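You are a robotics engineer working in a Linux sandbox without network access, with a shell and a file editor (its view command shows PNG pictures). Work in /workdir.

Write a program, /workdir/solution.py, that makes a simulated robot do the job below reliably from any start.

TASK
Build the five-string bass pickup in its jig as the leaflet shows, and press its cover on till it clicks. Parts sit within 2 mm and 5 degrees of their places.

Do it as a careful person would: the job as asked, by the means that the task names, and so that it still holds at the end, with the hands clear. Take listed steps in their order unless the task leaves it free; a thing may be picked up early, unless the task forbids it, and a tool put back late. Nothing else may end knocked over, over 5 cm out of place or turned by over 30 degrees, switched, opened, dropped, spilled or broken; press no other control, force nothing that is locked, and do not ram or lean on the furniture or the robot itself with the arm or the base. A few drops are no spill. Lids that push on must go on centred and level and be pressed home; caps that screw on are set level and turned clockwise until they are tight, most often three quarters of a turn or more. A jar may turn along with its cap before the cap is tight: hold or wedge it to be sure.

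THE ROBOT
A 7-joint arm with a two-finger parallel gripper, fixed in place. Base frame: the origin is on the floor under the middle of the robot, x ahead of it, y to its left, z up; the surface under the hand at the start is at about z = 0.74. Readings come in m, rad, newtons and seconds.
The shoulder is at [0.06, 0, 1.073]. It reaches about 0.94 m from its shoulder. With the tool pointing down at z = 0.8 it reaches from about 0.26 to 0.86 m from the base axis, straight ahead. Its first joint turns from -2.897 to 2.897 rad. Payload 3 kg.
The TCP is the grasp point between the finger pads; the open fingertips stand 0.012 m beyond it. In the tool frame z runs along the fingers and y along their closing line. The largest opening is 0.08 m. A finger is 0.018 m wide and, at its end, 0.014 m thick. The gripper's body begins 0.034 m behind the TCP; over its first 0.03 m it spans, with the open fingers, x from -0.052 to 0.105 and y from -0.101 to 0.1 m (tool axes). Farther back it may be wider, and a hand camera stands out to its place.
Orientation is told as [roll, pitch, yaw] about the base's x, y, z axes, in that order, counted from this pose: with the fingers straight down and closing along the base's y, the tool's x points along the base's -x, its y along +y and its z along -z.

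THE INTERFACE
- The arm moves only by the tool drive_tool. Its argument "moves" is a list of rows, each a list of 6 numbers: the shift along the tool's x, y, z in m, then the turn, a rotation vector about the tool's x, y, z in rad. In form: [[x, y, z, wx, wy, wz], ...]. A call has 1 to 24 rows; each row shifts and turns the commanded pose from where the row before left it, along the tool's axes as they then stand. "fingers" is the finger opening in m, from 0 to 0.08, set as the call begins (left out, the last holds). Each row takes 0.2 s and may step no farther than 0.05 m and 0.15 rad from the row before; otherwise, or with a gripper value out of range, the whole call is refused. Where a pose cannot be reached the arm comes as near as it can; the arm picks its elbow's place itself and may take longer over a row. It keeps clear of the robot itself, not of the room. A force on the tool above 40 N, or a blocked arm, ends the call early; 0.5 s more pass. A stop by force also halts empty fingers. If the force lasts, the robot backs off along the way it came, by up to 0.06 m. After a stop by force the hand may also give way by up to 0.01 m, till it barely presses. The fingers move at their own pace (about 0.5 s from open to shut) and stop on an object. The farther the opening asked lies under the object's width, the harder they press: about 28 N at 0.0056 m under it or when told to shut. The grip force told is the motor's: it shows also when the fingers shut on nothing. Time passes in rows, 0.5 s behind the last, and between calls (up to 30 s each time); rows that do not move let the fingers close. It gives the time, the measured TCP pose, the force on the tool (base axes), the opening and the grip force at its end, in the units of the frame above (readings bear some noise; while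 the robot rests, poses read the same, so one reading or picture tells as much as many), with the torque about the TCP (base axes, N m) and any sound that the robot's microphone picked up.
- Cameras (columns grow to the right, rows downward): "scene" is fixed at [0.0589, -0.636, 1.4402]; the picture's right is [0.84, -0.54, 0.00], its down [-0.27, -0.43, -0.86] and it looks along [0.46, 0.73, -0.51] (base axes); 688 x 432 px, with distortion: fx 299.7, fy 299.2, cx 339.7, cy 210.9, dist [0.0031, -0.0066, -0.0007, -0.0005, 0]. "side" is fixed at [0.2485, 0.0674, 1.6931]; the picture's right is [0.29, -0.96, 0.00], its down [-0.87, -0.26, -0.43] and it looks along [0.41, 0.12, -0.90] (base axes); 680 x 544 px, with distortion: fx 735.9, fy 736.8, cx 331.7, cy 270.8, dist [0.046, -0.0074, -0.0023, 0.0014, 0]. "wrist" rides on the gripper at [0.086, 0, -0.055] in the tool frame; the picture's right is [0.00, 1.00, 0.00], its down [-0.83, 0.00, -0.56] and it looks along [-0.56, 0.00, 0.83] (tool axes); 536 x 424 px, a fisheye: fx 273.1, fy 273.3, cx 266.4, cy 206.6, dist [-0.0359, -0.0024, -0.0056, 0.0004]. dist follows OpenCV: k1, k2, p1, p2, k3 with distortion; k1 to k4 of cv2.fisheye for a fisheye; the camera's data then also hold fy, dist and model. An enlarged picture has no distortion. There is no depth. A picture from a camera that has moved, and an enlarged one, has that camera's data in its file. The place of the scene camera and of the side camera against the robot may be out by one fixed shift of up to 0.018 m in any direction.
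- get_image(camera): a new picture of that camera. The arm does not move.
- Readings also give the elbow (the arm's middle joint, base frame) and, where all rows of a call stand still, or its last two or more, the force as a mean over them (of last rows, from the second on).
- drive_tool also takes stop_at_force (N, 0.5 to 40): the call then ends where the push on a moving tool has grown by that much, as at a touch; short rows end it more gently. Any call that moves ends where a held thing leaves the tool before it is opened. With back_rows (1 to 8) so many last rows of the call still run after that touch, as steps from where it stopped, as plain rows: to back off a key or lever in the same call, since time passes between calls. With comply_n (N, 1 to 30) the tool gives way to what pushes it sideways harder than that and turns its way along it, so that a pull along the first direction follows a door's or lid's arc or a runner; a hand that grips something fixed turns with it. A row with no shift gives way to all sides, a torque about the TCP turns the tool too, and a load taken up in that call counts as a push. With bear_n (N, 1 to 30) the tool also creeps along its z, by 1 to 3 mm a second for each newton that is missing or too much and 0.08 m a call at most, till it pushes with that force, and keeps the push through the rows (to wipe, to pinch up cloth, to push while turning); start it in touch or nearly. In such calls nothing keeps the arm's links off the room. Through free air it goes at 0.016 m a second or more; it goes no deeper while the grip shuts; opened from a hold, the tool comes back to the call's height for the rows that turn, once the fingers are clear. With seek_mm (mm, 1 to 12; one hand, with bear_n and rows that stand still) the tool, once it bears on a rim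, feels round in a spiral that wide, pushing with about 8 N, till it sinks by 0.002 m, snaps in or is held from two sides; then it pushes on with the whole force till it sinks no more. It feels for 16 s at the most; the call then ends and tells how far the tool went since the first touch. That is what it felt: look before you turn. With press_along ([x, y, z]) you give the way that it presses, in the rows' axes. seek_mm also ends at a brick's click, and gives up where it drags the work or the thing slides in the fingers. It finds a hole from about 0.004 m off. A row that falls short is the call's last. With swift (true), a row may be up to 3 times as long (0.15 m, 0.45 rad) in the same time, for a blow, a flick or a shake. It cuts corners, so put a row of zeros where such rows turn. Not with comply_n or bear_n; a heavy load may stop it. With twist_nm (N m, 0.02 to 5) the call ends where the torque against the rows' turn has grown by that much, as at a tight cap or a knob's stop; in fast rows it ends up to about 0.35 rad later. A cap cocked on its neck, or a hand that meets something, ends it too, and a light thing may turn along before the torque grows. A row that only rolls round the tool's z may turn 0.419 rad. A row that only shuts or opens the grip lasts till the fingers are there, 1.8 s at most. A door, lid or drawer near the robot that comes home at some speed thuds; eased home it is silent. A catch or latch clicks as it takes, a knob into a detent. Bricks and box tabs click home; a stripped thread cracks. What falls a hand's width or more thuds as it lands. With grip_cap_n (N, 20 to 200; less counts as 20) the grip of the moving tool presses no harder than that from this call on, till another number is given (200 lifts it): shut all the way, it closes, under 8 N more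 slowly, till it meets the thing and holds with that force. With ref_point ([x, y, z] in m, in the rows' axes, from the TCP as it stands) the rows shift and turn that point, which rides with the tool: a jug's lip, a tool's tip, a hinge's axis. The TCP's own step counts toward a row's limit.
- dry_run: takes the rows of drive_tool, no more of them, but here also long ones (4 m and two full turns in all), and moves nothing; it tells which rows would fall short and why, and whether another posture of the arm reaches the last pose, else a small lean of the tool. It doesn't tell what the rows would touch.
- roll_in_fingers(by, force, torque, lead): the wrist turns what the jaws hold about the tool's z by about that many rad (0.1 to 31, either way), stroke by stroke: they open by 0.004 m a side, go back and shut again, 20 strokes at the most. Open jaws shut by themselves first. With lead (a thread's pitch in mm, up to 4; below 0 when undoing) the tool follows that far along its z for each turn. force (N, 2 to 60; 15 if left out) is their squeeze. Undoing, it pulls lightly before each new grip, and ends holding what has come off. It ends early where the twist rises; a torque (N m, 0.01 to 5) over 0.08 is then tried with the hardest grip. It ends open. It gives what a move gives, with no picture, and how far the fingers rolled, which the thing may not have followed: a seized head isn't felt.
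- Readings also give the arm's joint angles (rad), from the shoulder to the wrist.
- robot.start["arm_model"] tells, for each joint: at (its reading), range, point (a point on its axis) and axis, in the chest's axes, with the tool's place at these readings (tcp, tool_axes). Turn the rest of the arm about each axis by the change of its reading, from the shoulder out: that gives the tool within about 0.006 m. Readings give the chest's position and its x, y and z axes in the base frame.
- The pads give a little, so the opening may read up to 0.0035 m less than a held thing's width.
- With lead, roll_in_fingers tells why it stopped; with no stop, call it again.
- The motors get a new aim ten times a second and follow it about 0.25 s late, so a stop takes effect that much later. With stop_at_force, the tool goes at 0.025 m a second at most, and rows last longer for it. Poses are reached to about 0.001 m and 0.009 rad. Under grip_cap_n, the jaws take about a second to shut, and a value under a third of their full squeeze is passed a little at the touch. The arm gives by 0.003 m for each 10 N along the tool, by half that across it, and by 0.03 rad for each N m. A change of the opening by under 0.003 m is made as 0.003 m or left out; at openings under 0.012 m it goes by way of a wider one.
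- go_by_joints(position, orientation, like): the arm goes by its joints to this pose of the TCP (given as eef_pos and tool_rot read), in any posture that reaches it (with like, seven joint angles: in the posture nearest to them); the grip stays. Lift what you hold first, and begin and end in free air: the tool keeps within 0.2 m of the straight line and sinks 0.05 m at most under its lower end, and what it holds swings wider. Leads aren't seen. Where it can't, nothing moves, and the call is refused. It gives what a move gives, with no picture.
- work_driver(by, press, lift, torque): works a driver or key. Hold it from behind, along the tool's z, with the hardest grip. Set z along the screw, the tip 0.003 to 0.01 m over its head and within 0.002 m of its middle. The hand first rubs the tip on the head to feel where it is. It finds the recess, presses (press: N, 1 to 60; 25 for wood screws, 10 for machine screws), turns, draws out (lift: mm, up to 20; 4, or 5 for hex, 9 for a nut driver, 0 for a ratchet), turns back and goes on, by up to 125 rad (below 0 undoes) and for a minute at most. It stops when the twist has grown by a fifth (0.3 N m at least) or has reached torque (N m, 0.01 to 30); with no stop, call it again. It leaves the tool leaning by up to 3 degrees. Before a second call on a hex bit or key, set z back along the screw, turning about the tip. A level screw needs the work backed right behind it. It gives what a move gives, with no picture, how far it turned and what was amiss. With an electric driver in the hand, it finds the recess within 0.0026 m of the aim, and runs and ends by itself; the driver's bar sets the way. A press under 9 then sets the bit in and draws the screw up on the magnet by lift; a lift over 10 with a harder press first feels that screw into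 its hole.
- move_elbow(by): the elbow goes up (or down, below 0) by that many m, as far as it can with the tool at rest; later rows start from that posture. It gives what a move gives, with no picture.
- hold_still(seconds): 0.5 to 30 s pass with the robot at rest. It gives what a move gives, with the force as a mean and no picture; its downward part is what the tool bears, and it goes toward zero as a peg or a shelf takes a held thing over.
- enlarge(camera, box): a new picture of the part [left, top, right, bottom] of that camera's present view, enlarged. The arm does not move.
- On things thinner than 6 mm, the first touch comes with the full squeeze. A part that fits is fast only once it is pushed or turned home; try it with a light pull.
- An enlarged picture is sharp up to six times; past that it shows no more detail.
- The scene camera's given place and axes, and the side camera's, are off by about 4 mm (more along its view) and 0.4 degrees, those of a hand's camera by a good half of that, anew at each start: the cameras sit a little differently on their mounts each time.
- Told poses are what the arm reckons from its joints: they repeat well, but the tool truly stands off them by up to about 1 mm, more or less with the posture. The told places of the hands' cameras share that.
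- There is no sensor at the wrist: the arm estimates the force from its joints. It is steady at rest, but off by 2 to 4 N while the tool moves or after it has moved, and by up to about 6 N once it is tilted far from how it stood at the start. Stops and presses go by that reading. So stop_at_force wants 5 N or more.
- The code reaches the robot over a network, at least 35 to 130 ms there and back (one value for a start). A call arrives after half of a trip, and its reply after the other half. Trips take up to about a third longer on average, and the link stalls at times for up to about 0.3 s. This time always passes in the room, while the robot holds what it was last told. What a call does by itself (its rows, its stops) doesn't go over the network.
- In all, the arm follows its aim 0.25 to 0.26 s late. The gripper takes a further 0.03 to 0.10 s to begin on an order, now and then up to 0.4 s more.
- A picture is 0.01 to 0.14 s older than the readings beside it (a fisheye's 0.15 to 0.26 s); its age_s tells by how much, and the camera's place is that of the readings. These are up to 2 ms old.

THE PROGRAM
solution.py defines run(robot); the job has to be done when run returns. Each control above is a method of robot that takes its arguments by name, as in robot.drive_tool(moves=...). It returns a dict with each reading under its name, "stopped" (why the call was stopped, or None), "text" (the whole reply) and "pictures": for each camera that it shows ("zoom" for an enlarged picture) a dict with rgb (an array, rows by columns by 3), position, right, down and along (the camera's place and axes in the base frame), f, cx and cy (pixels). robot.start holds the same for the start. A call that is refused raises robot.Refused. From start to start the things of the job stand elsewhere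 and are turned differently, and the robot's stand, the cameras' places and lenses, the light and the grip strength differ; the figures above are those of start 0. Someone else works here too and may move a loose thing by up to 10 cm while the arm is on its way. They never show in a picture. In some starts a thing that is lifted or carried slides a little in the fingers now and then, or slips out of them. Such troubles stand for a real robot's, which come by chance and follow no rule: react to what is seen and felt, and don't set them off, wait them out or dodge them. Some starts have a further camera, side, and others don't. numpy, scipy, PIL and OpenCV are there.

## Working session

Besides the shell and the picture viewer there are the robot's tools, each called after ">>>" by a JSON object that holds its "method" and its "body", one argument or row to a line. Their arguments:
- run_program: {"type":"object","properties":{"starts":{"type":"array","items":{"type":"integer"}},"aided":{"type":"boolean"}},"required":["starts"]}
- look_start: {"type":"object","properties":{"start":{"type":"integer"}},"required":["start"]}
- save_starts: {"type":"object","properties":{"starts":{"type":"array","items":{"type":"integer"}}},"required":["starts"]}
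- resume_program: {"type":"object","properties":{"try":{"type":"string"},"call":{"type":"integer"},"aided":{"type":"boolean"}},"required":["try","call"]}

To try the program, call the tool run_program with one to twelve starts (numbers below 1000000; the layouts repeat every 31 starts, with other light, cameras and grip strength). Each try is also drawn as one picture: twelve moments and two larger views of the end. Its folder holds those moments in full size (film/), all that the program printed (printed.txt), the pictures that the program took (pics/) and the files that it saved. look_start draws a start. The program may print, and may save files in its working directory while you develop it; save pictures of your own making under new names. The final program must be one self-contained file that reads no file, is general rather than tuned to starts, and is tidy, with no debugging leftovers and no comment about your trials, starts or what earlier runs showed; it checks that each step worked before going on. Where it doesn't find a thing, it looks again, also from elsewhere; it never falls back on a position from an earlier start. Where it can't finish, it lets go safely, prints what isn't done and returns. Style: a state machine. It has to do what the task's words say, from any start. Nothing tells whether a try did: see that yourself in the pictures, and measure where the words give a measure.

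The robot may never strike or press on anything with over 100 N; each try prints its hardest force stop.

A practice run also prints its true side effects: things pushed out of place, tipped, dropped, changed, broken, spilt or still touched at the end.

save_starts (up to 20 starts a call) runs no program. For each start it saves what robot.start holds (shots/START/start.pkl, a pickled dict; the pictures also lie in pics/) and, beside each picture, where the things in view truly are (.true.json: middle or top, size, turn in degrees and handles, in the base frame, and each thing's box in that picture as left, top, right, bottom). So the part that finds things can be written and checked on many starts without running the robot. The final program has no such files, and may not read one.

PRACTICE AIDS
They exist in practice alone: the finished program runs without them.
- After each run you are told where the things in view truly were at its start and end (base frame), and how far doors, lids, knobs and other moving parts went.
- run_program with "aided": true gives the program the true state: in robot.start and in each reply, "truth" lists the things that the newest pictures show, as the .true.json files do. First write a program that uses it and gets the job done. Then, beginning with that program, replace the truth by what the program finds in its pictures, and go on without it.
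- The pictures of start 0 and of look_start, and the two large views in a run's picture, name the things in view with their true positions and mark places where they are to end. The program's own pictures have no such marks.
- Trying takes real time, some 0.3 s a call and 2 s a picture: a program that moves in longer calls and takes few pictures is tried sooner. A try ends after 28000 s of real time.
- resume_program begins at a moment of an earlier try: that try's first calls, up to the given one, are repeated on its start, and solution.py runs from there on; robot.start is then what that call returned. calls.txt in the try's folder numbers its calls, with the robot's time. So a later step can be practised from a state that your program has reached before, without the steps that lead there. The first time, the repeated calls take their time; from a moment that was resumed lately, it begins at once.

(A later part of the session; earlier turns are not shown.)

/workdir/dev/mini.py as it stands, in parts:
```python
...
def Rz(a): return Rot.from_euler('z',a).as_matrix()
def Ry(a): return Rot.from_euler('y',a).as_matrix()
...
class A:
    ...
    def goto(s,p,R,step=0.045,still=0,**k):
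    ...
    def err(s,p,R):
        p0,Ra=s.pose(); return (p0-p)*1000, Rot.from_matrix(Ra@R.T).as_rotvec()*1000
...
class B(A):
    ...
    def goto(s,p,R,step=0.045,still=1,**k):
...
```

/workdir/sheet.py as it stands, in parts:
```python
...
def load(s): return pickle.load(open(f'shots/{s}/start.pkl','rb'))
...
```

View /workdir/v/a.png

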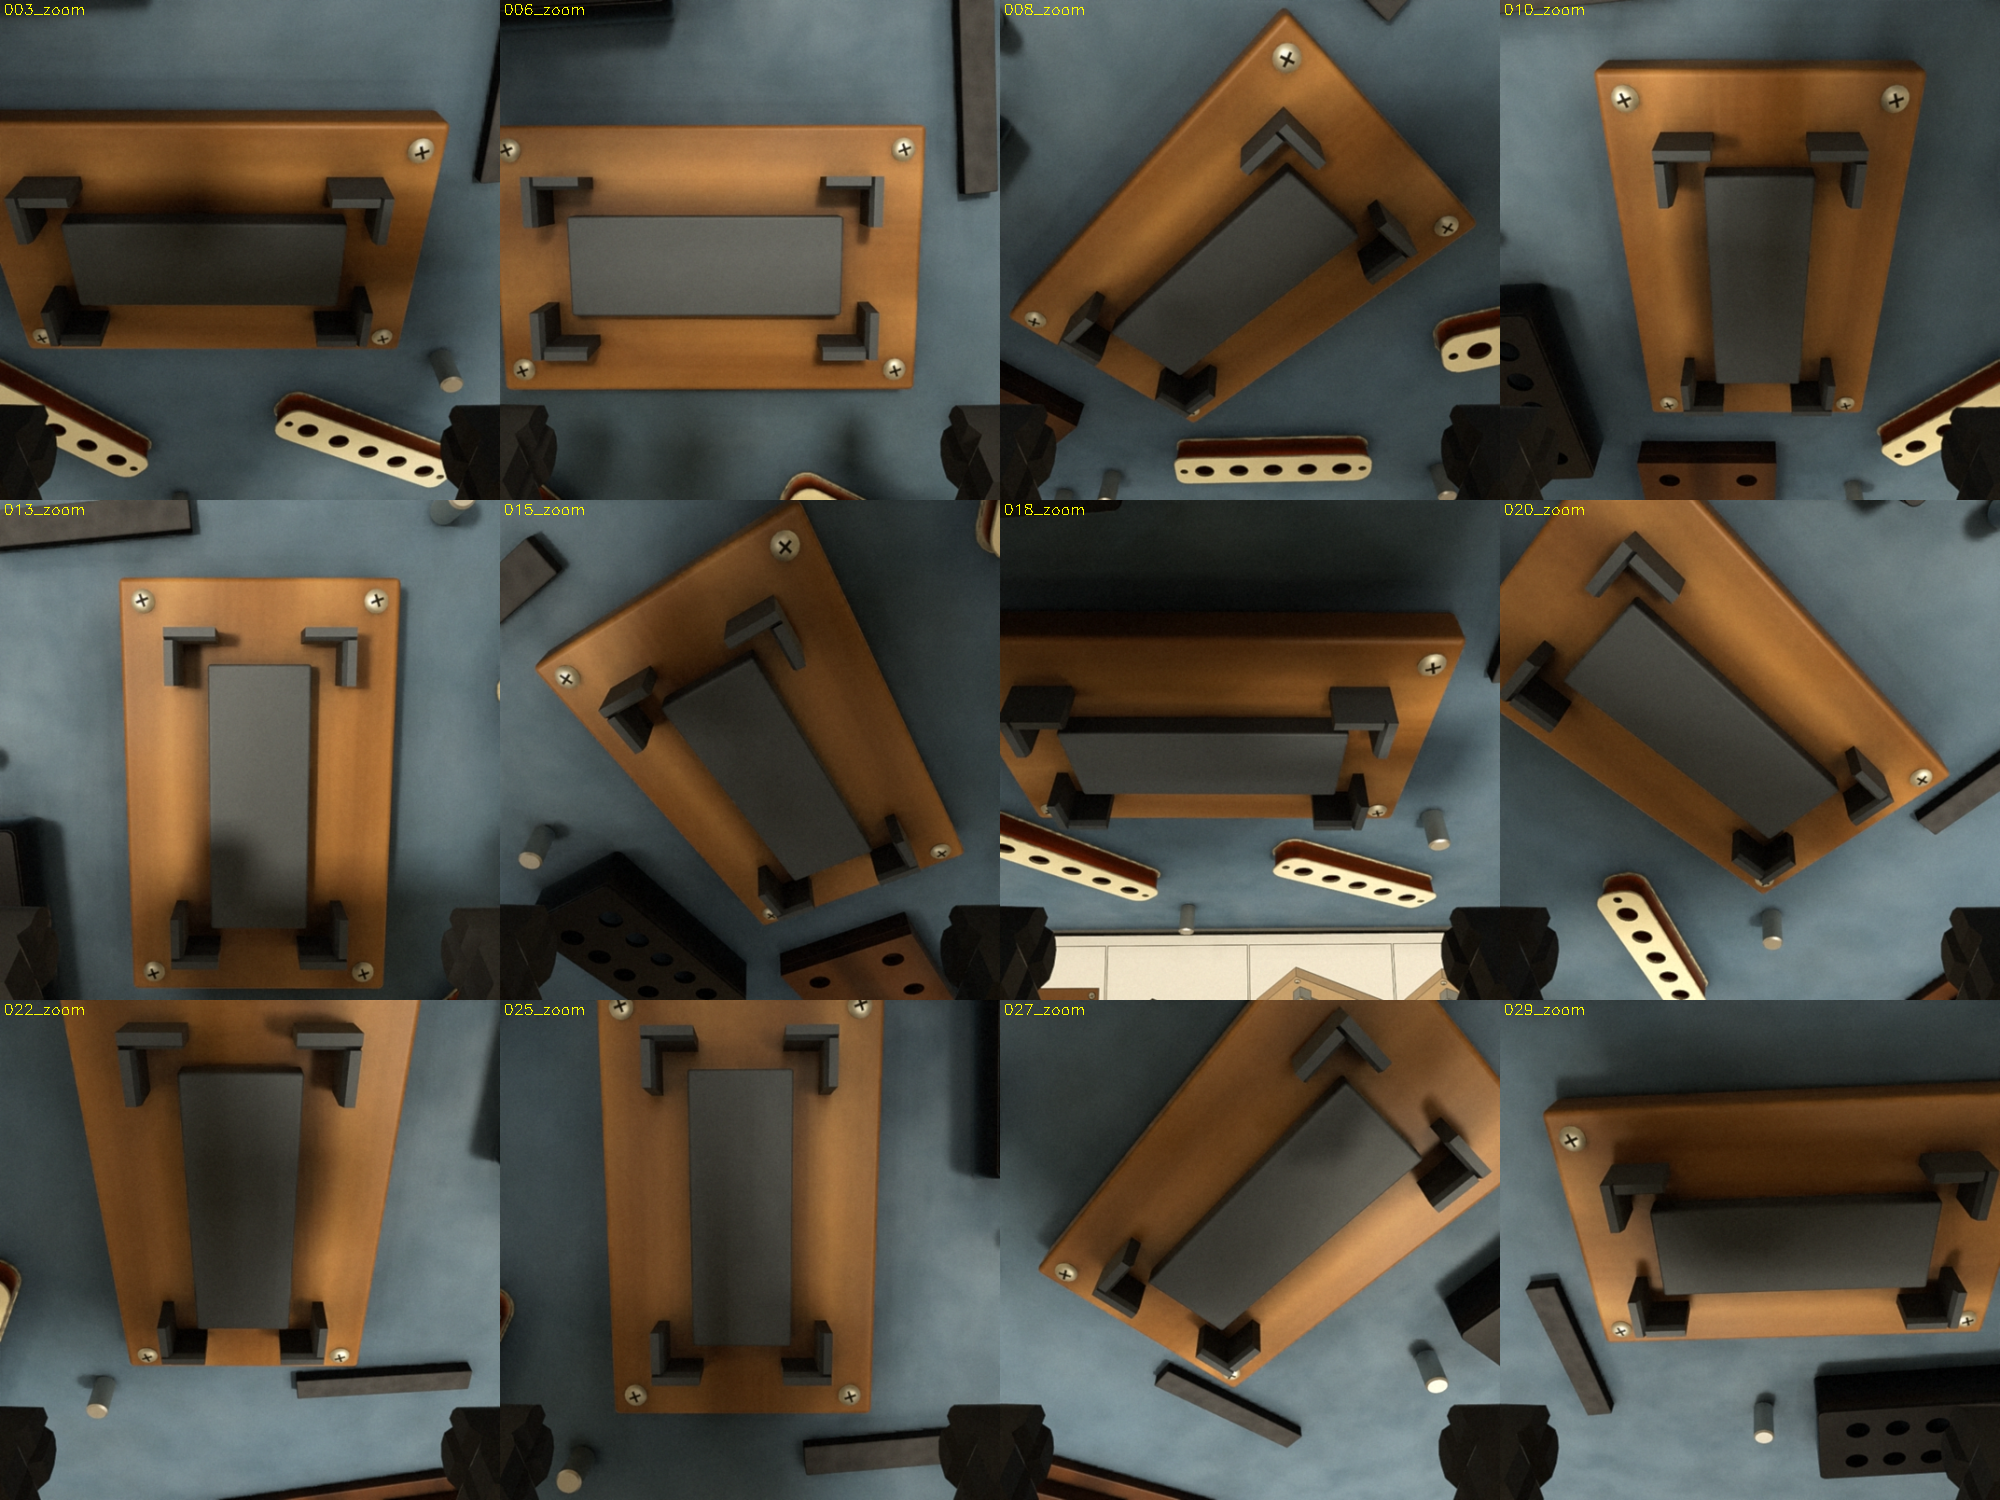

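View /workdir/v/b.png

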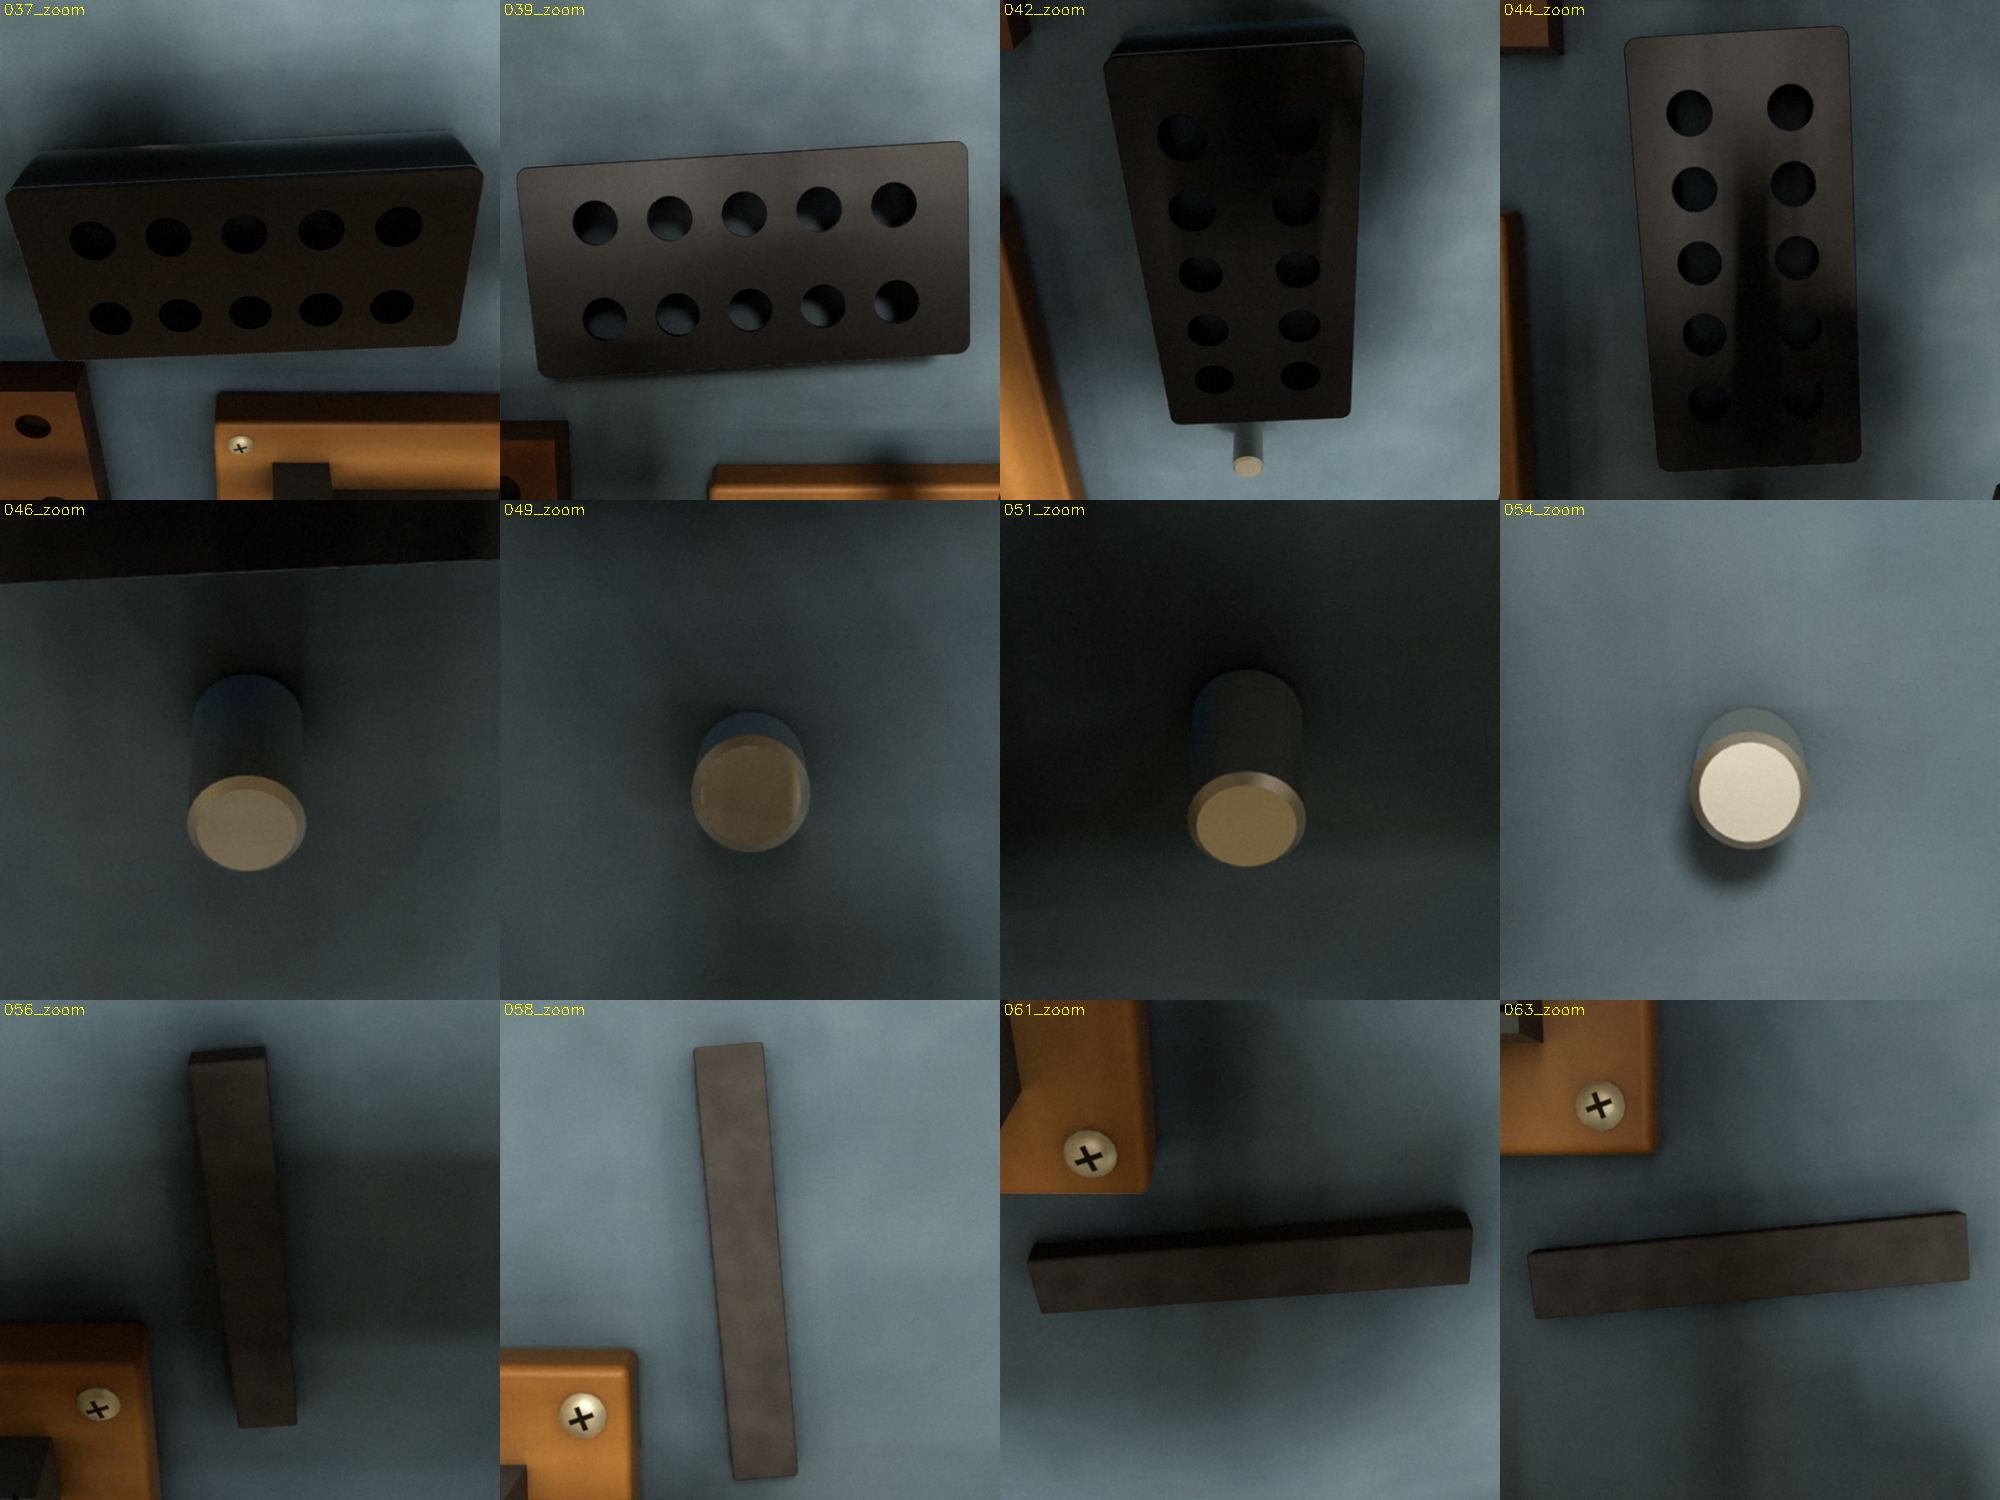

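View /workdir/v/c.png

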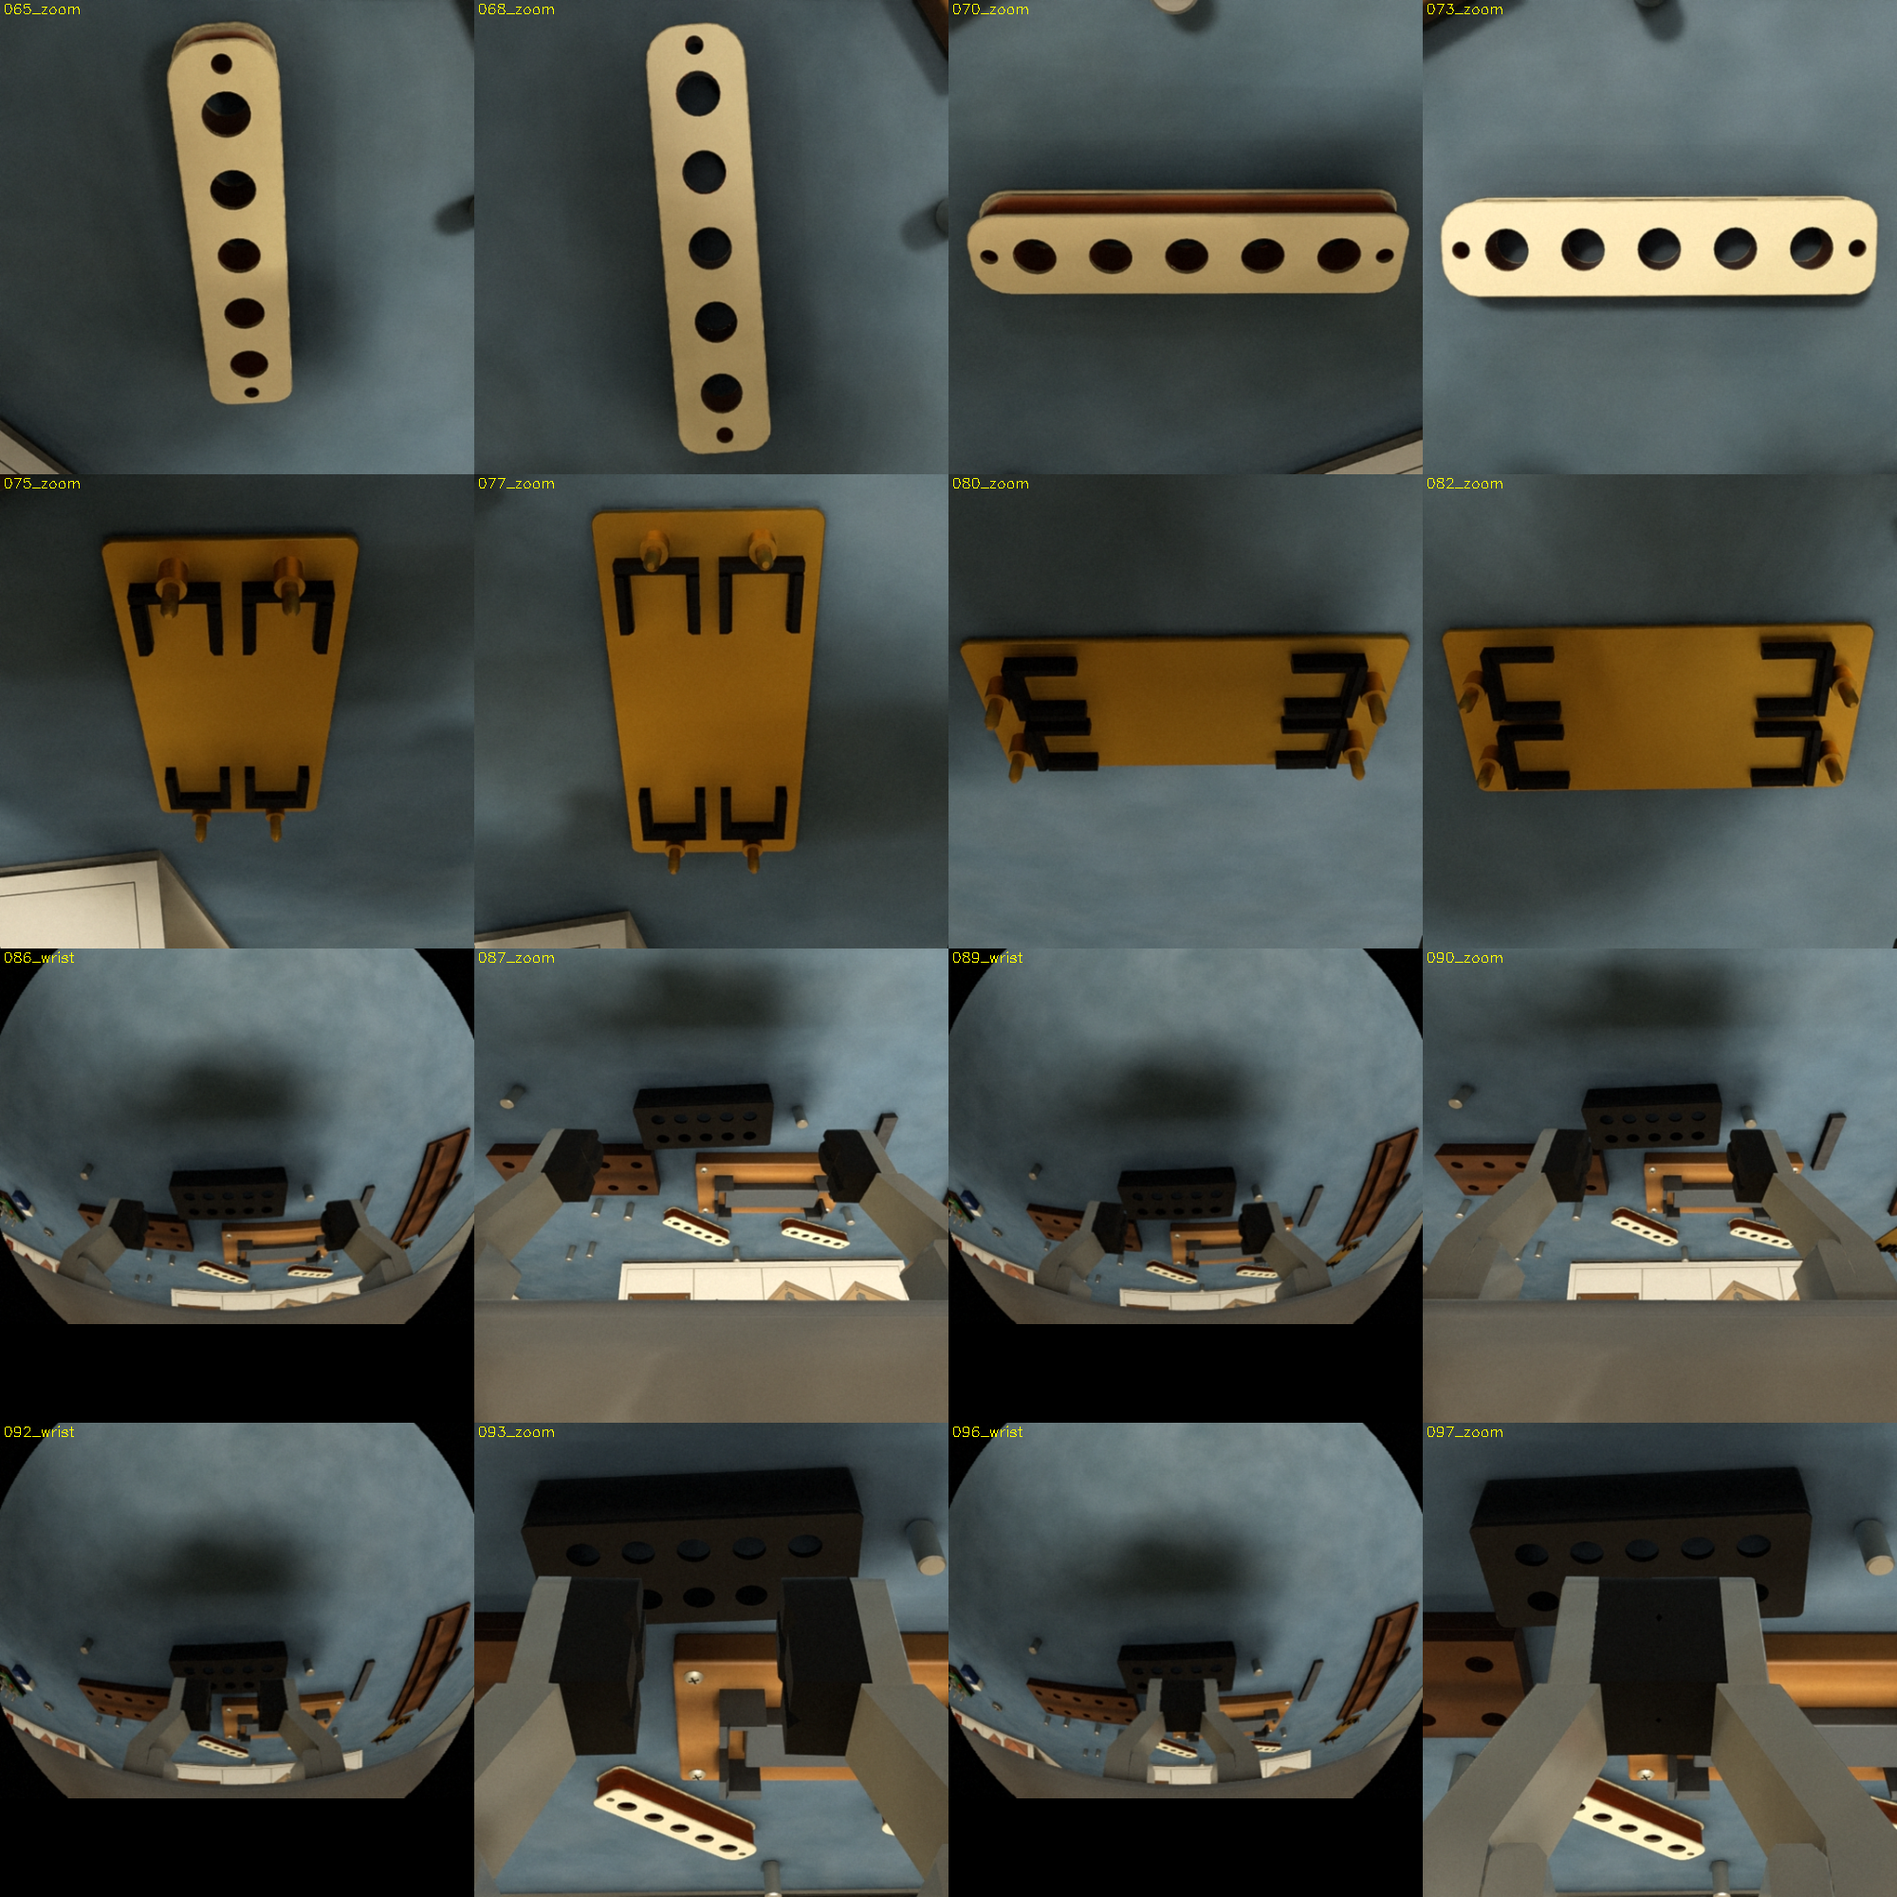

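```bash
cd /workdir; cat > dev/ba.py <<'E'
import pickle,numpy as np,cv2
from scipy.optimize import least_squares
from scipy.spatial.transform import Rotation as Rot
np.set_printoptions(precision=3,suppress=True,linewidth=200)
L=pickle.load(open('runs/006_start0/log.pkl','rb'))
R0=np.diag([-1.,1,-1])
def camR(p): 
    R=np.array([p['right'],p['down'],p['along']]).T; u,s,v=np.linalg.svd(R); return u@v
def proj(P,p,h=np.zeros(6)):
    R=camR(p); c=p['position']+R@h[:3]; R=R@Rot.from_rotvec(h[3:]).as_matrix()
    X=(np.atleast_2d(P)-c)@R; return X[:,:2]/X[:,2:]*p['f']+[p['cx'],p['cy']]
def back(uv,p,z):
    d=camR(p)@np.array([(uv[0]-p['cx'])/p['f'],(uv[1]-p['cy'])/p['f'],1]); return p['position']+d*(z-p['position'][2])/d[2]
if __name__=='__main__':
    for l in L[:14]:
        p=l['pic']; R=Rot.from_euler('xyz',l['r']['tool_rot']).as_matrix()@R0
        print(R.T@(p['position']-l['r']['eef_pos'])*1000, Rot.from_matrix(R.T@camR(p)).as_rotvec()*1000, p['rgb'].shape,p['f'],p['cx'],p['cy'])
    s=536/500
    S=np.array([back(np.array(u)*s,L[4]['pic'],0.755) for u in [(142,100),(377,100),(363,472),(153,471)]]); print(S)
    obs=[]
    for i,l in enumerate(L[:14]):
        p=l['pic']; im=p['rgb']
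        for k,uv in enumerate(proj(S,p)):
            x,y=uv.round().astype(int)
            if min(x,y)<18 or max(x,y)>517: continue
            w=im[y-18:y+19,x-18:x+19].astype(float); b=w[...,2]
            m=(b>0.55*b.max()).astype(np.uint8); 
            n,lab,st,_=cv2.connectedComponentsWithStats(cv2.morphologyEx(m,cv2.MORPH_CLOSE,np.ones((5,5))))
            j=1+st[1:,4].argmax(); pts=cv2.convexHull(np.argwhere(lab==j)[:,::-1].astype(np.int32)); hull=np.zeros_like(m); cv2.fillConvexPoly(hull,pts,1)
            d=np.maximum(0,0.4*b.max()-b)*cv2.erode(hull,np.ones((3,3)))
            if d.sum()<50: continue
            yy,xx=np.mgrid[:37,:37]; obs.append((i,k,np.array([x-18+(d*xx).sum()/d.sum(),y-18+(d*yy).sum()/d.sum()])))
    def res(v): return np.concatenate([proj(v[6+3*k:9+3*k],L[i]['pic'],v[:6])[0]-uv for i,k,uv in obs])
    r=least_squares(res,np.r_[np.zeros(6),S.ravel()],loss='soft_l1',f_scale=1.0)
    print(r.x[:6]*1000); S=r.x[6:].reshape(4,3); print(S*1000, [np.linalg.norm(S[i]-S[i-1])*1000 for i in range(4)])
    e=r.fun.reshape(-1,2)
    for i in range(14): print(i,[(k,e[j].round(1).tolist()) for j,(ii,k,uv) in enumerate(obs) if ii==i])
E
python3 dev/ba.py
```

```text
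[ 85.4   0.1 -54.8] [-468.636 -468.537 1518.302] (536, 536, 3) 522.3 268.9 268.1
[ 85.619  -0.123 -54.705] [-469.004 -468.902 1518.927] (536, 536, 3) 522.3 268.9 268.1
[ 85.358  -0.05  -54.6  ] [-469.234 -468.258 1518.802] (536, 536, 3) 524.4 268.9 266.7
[ 85.81   -0.017 -54.828] [-470.04  -467.181 1518.966] (536, 536, 3) 520.8 270.2 270.8
[ 85.831   0.089 -54.884] [-468.584 -468.007 1518.613] (536, 536, 3) 520.8 270.2 270.8
[ 85.765  -0.065 -54.743] [-469.294 -465.382 1519.882] (536, 536, 3) 522.3 268.9 268.1
[ 85.613  -0.1   -54.545] [-469.749 -469.256 1518.289] (536, 536, 3) 524.4 268.9 269.4
[ 85.676   0.017 -54.572] [-466.846 -468.584 1519.123] (536, 536, 3) 520.8 270.2 270.8
[ 85.411  -0.202 -54.83 ] [-465.687 -469.554 1519.581] (536, 536, 3) 524.4 268.9 269.4
[ 85.705  -0.049 -54.538] [-467.379 -468.822 1518.277] (536, 536, 3) 524.4 266.2 266.7
[ 85.42   -0.079 -54.574] [-467.161 -466.598 1518.07 ] (536, 536, 3) 524.4 266.2 266.7
[ 85.769  -0.252 -54.829] [-466.978 -466.39  1519.203] (536, 536, 3) 521.3 270.2 268.1
[ 85.865  -0.303 -54.822] [-466.58  -468.342 1518.031] (536, 536, 3) 522.3 268.9 270.7
[ 85.712  -0.009 -54.435] [-468.352 -468.09  1518.19 ] (536, 536, 3) 520.8 270.2 270.8
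[[0.558 0.227 0.755]
 [0.638 0.227 0.755]
 [0.638 0.089 0.755]
 [0.557 0.089 0.755]]
[ 0.659 -0.48  -7.739  7.484 -0.78  -1.674]
[[556.423 230.932 755.998]
 [640.113 230.827 756.297]
 [640.256  87.147 756.048]
 [556.603  87.731 755.939]] [np.float64(143.20165374628073), np.float64(83.69047866226198), np.float64(143.68016199912554), np.float64(83.65460975268252)]
0 [(0, [-1.7, 0.1]), (1, [-0.8, 0.3]), (2, [-0.3, -0.2])]
1 [(0, [-0.0, -1.1]), (1, [1.2, 1.1]), (2, [-0.2, 1.1])]
2 [(0, [0.6, -0.3]), (1, [0.4, 0.2]), (2, [-3.5, -5.2]), (3, [0.1, -0.4])]
3 [(0, [-0.1, -0.2]), (1, [-0.8, 0.1]), (2, [-1.1, -1.8]), (3, [-0.3, -0.4])]
4 [(0, [-0.4, -0.3]), (1, [-0.6, 0.1]), (2, [-0.2, -0.1]), (3, [0.2, 0.3])]
5 [(0, [1.1, -0.9]), (1, [1.1, -0.8]), (2, [1.2, 0.3]), (3, [1.7, -0.2])]
6 [(0, [-2.4, 0.2]), (1, [-1.8, -1.2]), (2, [9.5, 4.7])]
7 [(0, [0.3, 0.4]), (1, [3.2, -2.3])]
8 [(0, [0.4, 0.0]), (1, [0.1, 0.3])]
9 [(0, [-0.3, 0.4]), (1, [-0.4, 0.1])]
10 [(0, [-0.6, -0.5]), (1, [-0.4, 0.4])]
11 [(0, [0.3, 0.9]), (1, [0.8, 0.3]), (3, [-0.0, 1.1])]
12 [(0, [0.5, 0.5]), (1, [0.5, 0.1])]
13 [(0, [0.0, -0.1]), (1, [0.2, 0.7]), (2, [-0.5, -0.0])]
```

```bash
cd /workdir; cat dev/mini.py > solution.py; cat >> solution.py <<'E'
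def run(robot):
    a=B(robot)
    p=np.array([0.6,0.16,0.86]); R=Rz(0.4)@R0
    a.goto(p,R,still=3)
    out=[]
    def rec(tag,pic=False):
        e=a.err(a.cp,a.cR); 
        s=''
        if pic:
            w=robot.get_image(camera='wrist')['pictures']['wrist']
            Rc=np.array([np.cross(w['right'],-0.5633*w['down']*-1*0+0.5633*w['down']+0.8263*w['along']),w['right'],0.5633*w['down']+0.8263*w['along']]).T
            s=Rot.from_matrix(Rc@R.T).as_rotvec()*1000
        print(tag,((a.cp-p)*1000).round(2),(Rot.from_matrix(a.cR@R.T).as_rotvec()*1000).round(1),'err',e[0].round(1),e[1].round(1),a.r['joint angles'],s)
    for i in range(25):
        a.goto(p+[0,0,-0.0003*i],R,still=0); rec('z')
    for i in range(16):
        a.goto(p+[0.0003*i,0,0],R,still=0); rec('x')
    for i in range(14):
        a.goto(p,Rz(0.002*i)@R,still=0); rec('yaw',True)
    for i in range(14):
        a.goto(p,Ry(0.002*i)@R,still=0); rec('pitch',True)
    rng=np.random.default_rng(0)
    for i in range(8):
        a.goto(p+rng.normal(size=3)*0.004,R,still=0); a.goto(p+[0.0004,0.0003,0],R,still=0); rec('back'); a.goto(a.cp,a.cR,still=2); rec('still')
E
```

```text
(no output)
```

>>> {"method": "run_program", "body": {
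  "starts": [0]
}}

```text
start 0: the program ran to its end; ended at 78 s after 122 calls; force stops 0; side effects: none; picture: runs/007_start0/film.png
truly, at the start (base frame, m): brass baseplate middle [0.736, 0.428, 0.748], turned -11.0 degrees; bar magnet middle [0.535, 0.255, 0.743], turned 5.0 degrees; pickup coil middle [0.7, 0.083, 0.746], turned 46.0 degrees; bar magnet middle [0.515, 0.42, 0.756], turned 104.0 degrees; pickup coil middle [0.717, 0.233, 0.746], turned -118.0 degrees; steel pole middle [0.644, -0.03, 0.748], turned -106.0 degrees; steel pole middle [0.491, 0.173, 0.748], turned 35.0 degrees; steel pole middle [0.663, 0.26, 0.748], turned 84.0 degrees; steel pole middle [0.778, 0.135, 0.748], turned 90.0 degrees; steel pole middle [0.762, -0.066, 0.748], turned 155.0 degrees; steel pole middle [0.646, -0.124, 0.748], turned 119.0 degrees; steel pole middle [0.775, -0.098, 0.748], turned 48.0 degrees; steel pole middle [0.653, 0.005, 0.748], turned 134.0 degrees; steel pole middle [0.468, -0.053, 0.748], turned -169.0 degrees; steel pole middle [0.637, -0.081, 0.748], turned -170.0 degrees; pickup cover middle [0.49, 0.096, 0.75], turned -87.0 degrees
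truly, at the end (base frame, m): brass baseplate middle [0.736, 0.428, 0.748], turned -11.0 degrees; bar magnet middle [0.535, 0.255, 0.743], turned 5.0 degrees; pickup coil middle [0.7, 0.083, 0.746], turned 46.0 degrees; bar magnet middle [0.515, 0.42, 0.756], turned 104.0 degrees; pickup coil middle [0.717, 0.233, 0.746], turned -118.0 degrees; steel pole middle [0.644, -0.03, 0.748], turned -106.0 degrees; steel pole middle [0.491, 0.173, 0.748], turned 35.0 degrees; steel pole middle [0.663, 0.26, 0.748], turned 84.0 degrees; steel pole middle [0.778, 0.135, 0.748], turned 90.0 degrees; steel pole middle [0.762, -0.066, 0.748], turned 155.0 degrees; steel pole middle [0.646, -0.124, 0.748], turned 119.0 degrees; steel pole middle [0.775, -0.098, 0.748], turned 48.0 degrees; steel pole middle [0.653, 0.005, 0.748], turned 134.0 degrees; steel pole middle [0.468, -0.053, 0.748], turned -169.0 degrees; steel pole middle [0.637, -0.081, 0.748], turned -170.0 degrees; pickup cover middle [0.49, 0.096, 0.75], turned -87.0 degrees
65.4839 -1083.0711    -5.7897]
pitch [0. 0. 0.] [-0. 20. -0.] err [ 0.2  0.2 -0.1] [ 1.7 -0.8 -2.1] [0.607, 0.396, -0.316, 2.155, 0.215, 0.637, -0.26] [  465.4995 -1083.6089    -6.0753]
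pitch [0. 0. 0.] [-0. 22. -0.] err [ 0.2  0.2 -0.1] [ 1.7 -2.8 -2.1] [0.607, 0.396, -0.316, 2.155, 0.215, 0.637, -0.26] [  465.4995 -1083.6089    -6.0753]
pitch [0. 0. 0.] [-0. 24.  0.] err [ 0.2  0.2 -0.1] [ 1.7 -4.8 -2.1] [0.607, 0.396, -0.316, 2.155, 0.215, 0.637, -0.26] [  465.4791 -1083.561     -6.0752]
pitch [0. 0. 0.] [-0. 26. -0.] err [ 0.4  0.3 -0.1] [-5.7 -2.3 -2. ] [0.611, 0.398, -0.319, 2.15, 0.206, 0.646, -0.251] [  458.2515 -1079.3182    -3.2711]
back [0.4 0.3 0. ] [0. 0. 0.] err [0.9 0.1 0.3] [ 0.  0. -2.] [0.611, 0.393, -0.318, 2.166, 0.209, 0.613, -0.253] 
still [0.4 0.3 0. ] [0. 0. 0.] err [0.9 0.5 0. ] [ 0.  0. -2.] [0.611, 0.393, -0.318, 2.164, 0.209, 0.613, -0.253] 
back [0.4 0.3 0. ] [0. 0. 0.] err [0.5 0.3 0.7] [ 0.  0. -2.] [0.613, 0.389, -0.318, 2.168, 0.208, 0.613, -0.251] 
still [0.4 0.3 0. ] [0. 0. 0.] err [0.5 0.3 0.8] [ 0.  0. -2.] [0.611, 0.389, -0.318, 2.168, 0.208, 0.613, -0.251] 
back [0.4 0.3 0. ] [0. 0. 0.] err [0.3 0.4 0. ] [ 0.8 -1.8 -2. ] [0.609, 0.391, -0.316, 2.168, 0.208, 0.609, -0.253] 
still [0.4 0.3 0. ] [0. 0. 0.] err [ 0.3  0.  -0.2] [ 0.  0. -2.] [0.609, 0.391, -0.316, 2.168, 0.208, 0.611, -0.253] 
back [0.4 0.3 0. ] [0. 0. 0.] err [0.5 0.5 0.8] [ 0.  0. -2.] [0.609, 0.389, -0.314, 2.168, 0.206, 0.613, -0.251] 
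still [0.4 0.3 0. ] [0. 0. 0.] err [0.3 0.4 0.6] [ 0.  0. -2.] [0.609, 0.389, -0.314, 2.168, 0.206, 0.611, -0.251] 
back [0.4 0.3 0. ] [0. 0. 0.] err [0.8 0.1 0.4] [ 0.  0. -2.] [0.606, 0.391, -0.312, 2.166, 0.204, 0.613, -0.25] 
still [0.4 0.3 0. ] [0. 0. 0.] err [0.7 0.1 0.3] [ 0.  0. -2.] [0.606, 0.391, -0.312, 2.166, 0.204, 0.611, -0.25] 
back [0.4 0.3 0. ] [0. 0. 0.] err [0.7 0.1 0.3] [ 0.  0. -2.] [0.604, 0.389, -0.311, 2.166, 0.202, 0.613, -0.25] 
still [0.4 0.3 0. ] [0. 0. 0.] err [0.6 0.1 0.3] [ 0.  0. -2.] [0.604, 0.389, -0.311, 2.168, 0.204, 0.611, -0.25] 
back [0.4 0.3 0. ] [0. 0. 0.] err [0.1 0.3 0. ] [ 0.  0. -2.] [0.604, 0.389, -0.311, 2.168, 0.202, 0.611, -0.25] 
still [0.4 0.3 0. ] [0. 0. 0.] err [0.2 0.4 0.1] [ 0.  0. -2.] [0.604, 0.389, -0.311, 2.168, 0.202, 0.611, -0.248] 
back [0.4 0.3 0. ] [0. 0. 0.] err [0.3 0.3 0.1] [ 0.  0. -2.] [0.602, 0.389, -0.309, 2.169, 0.202, 0.609, -0.248] 
still [0.4 0.3 0. ] [0. 0. 0.] err [0.3 0.1 0. ] [ 0.  0. -2.] [0.602, 0.389, -0.309, 2.169, 0.202, 0.609, -0.248]
```

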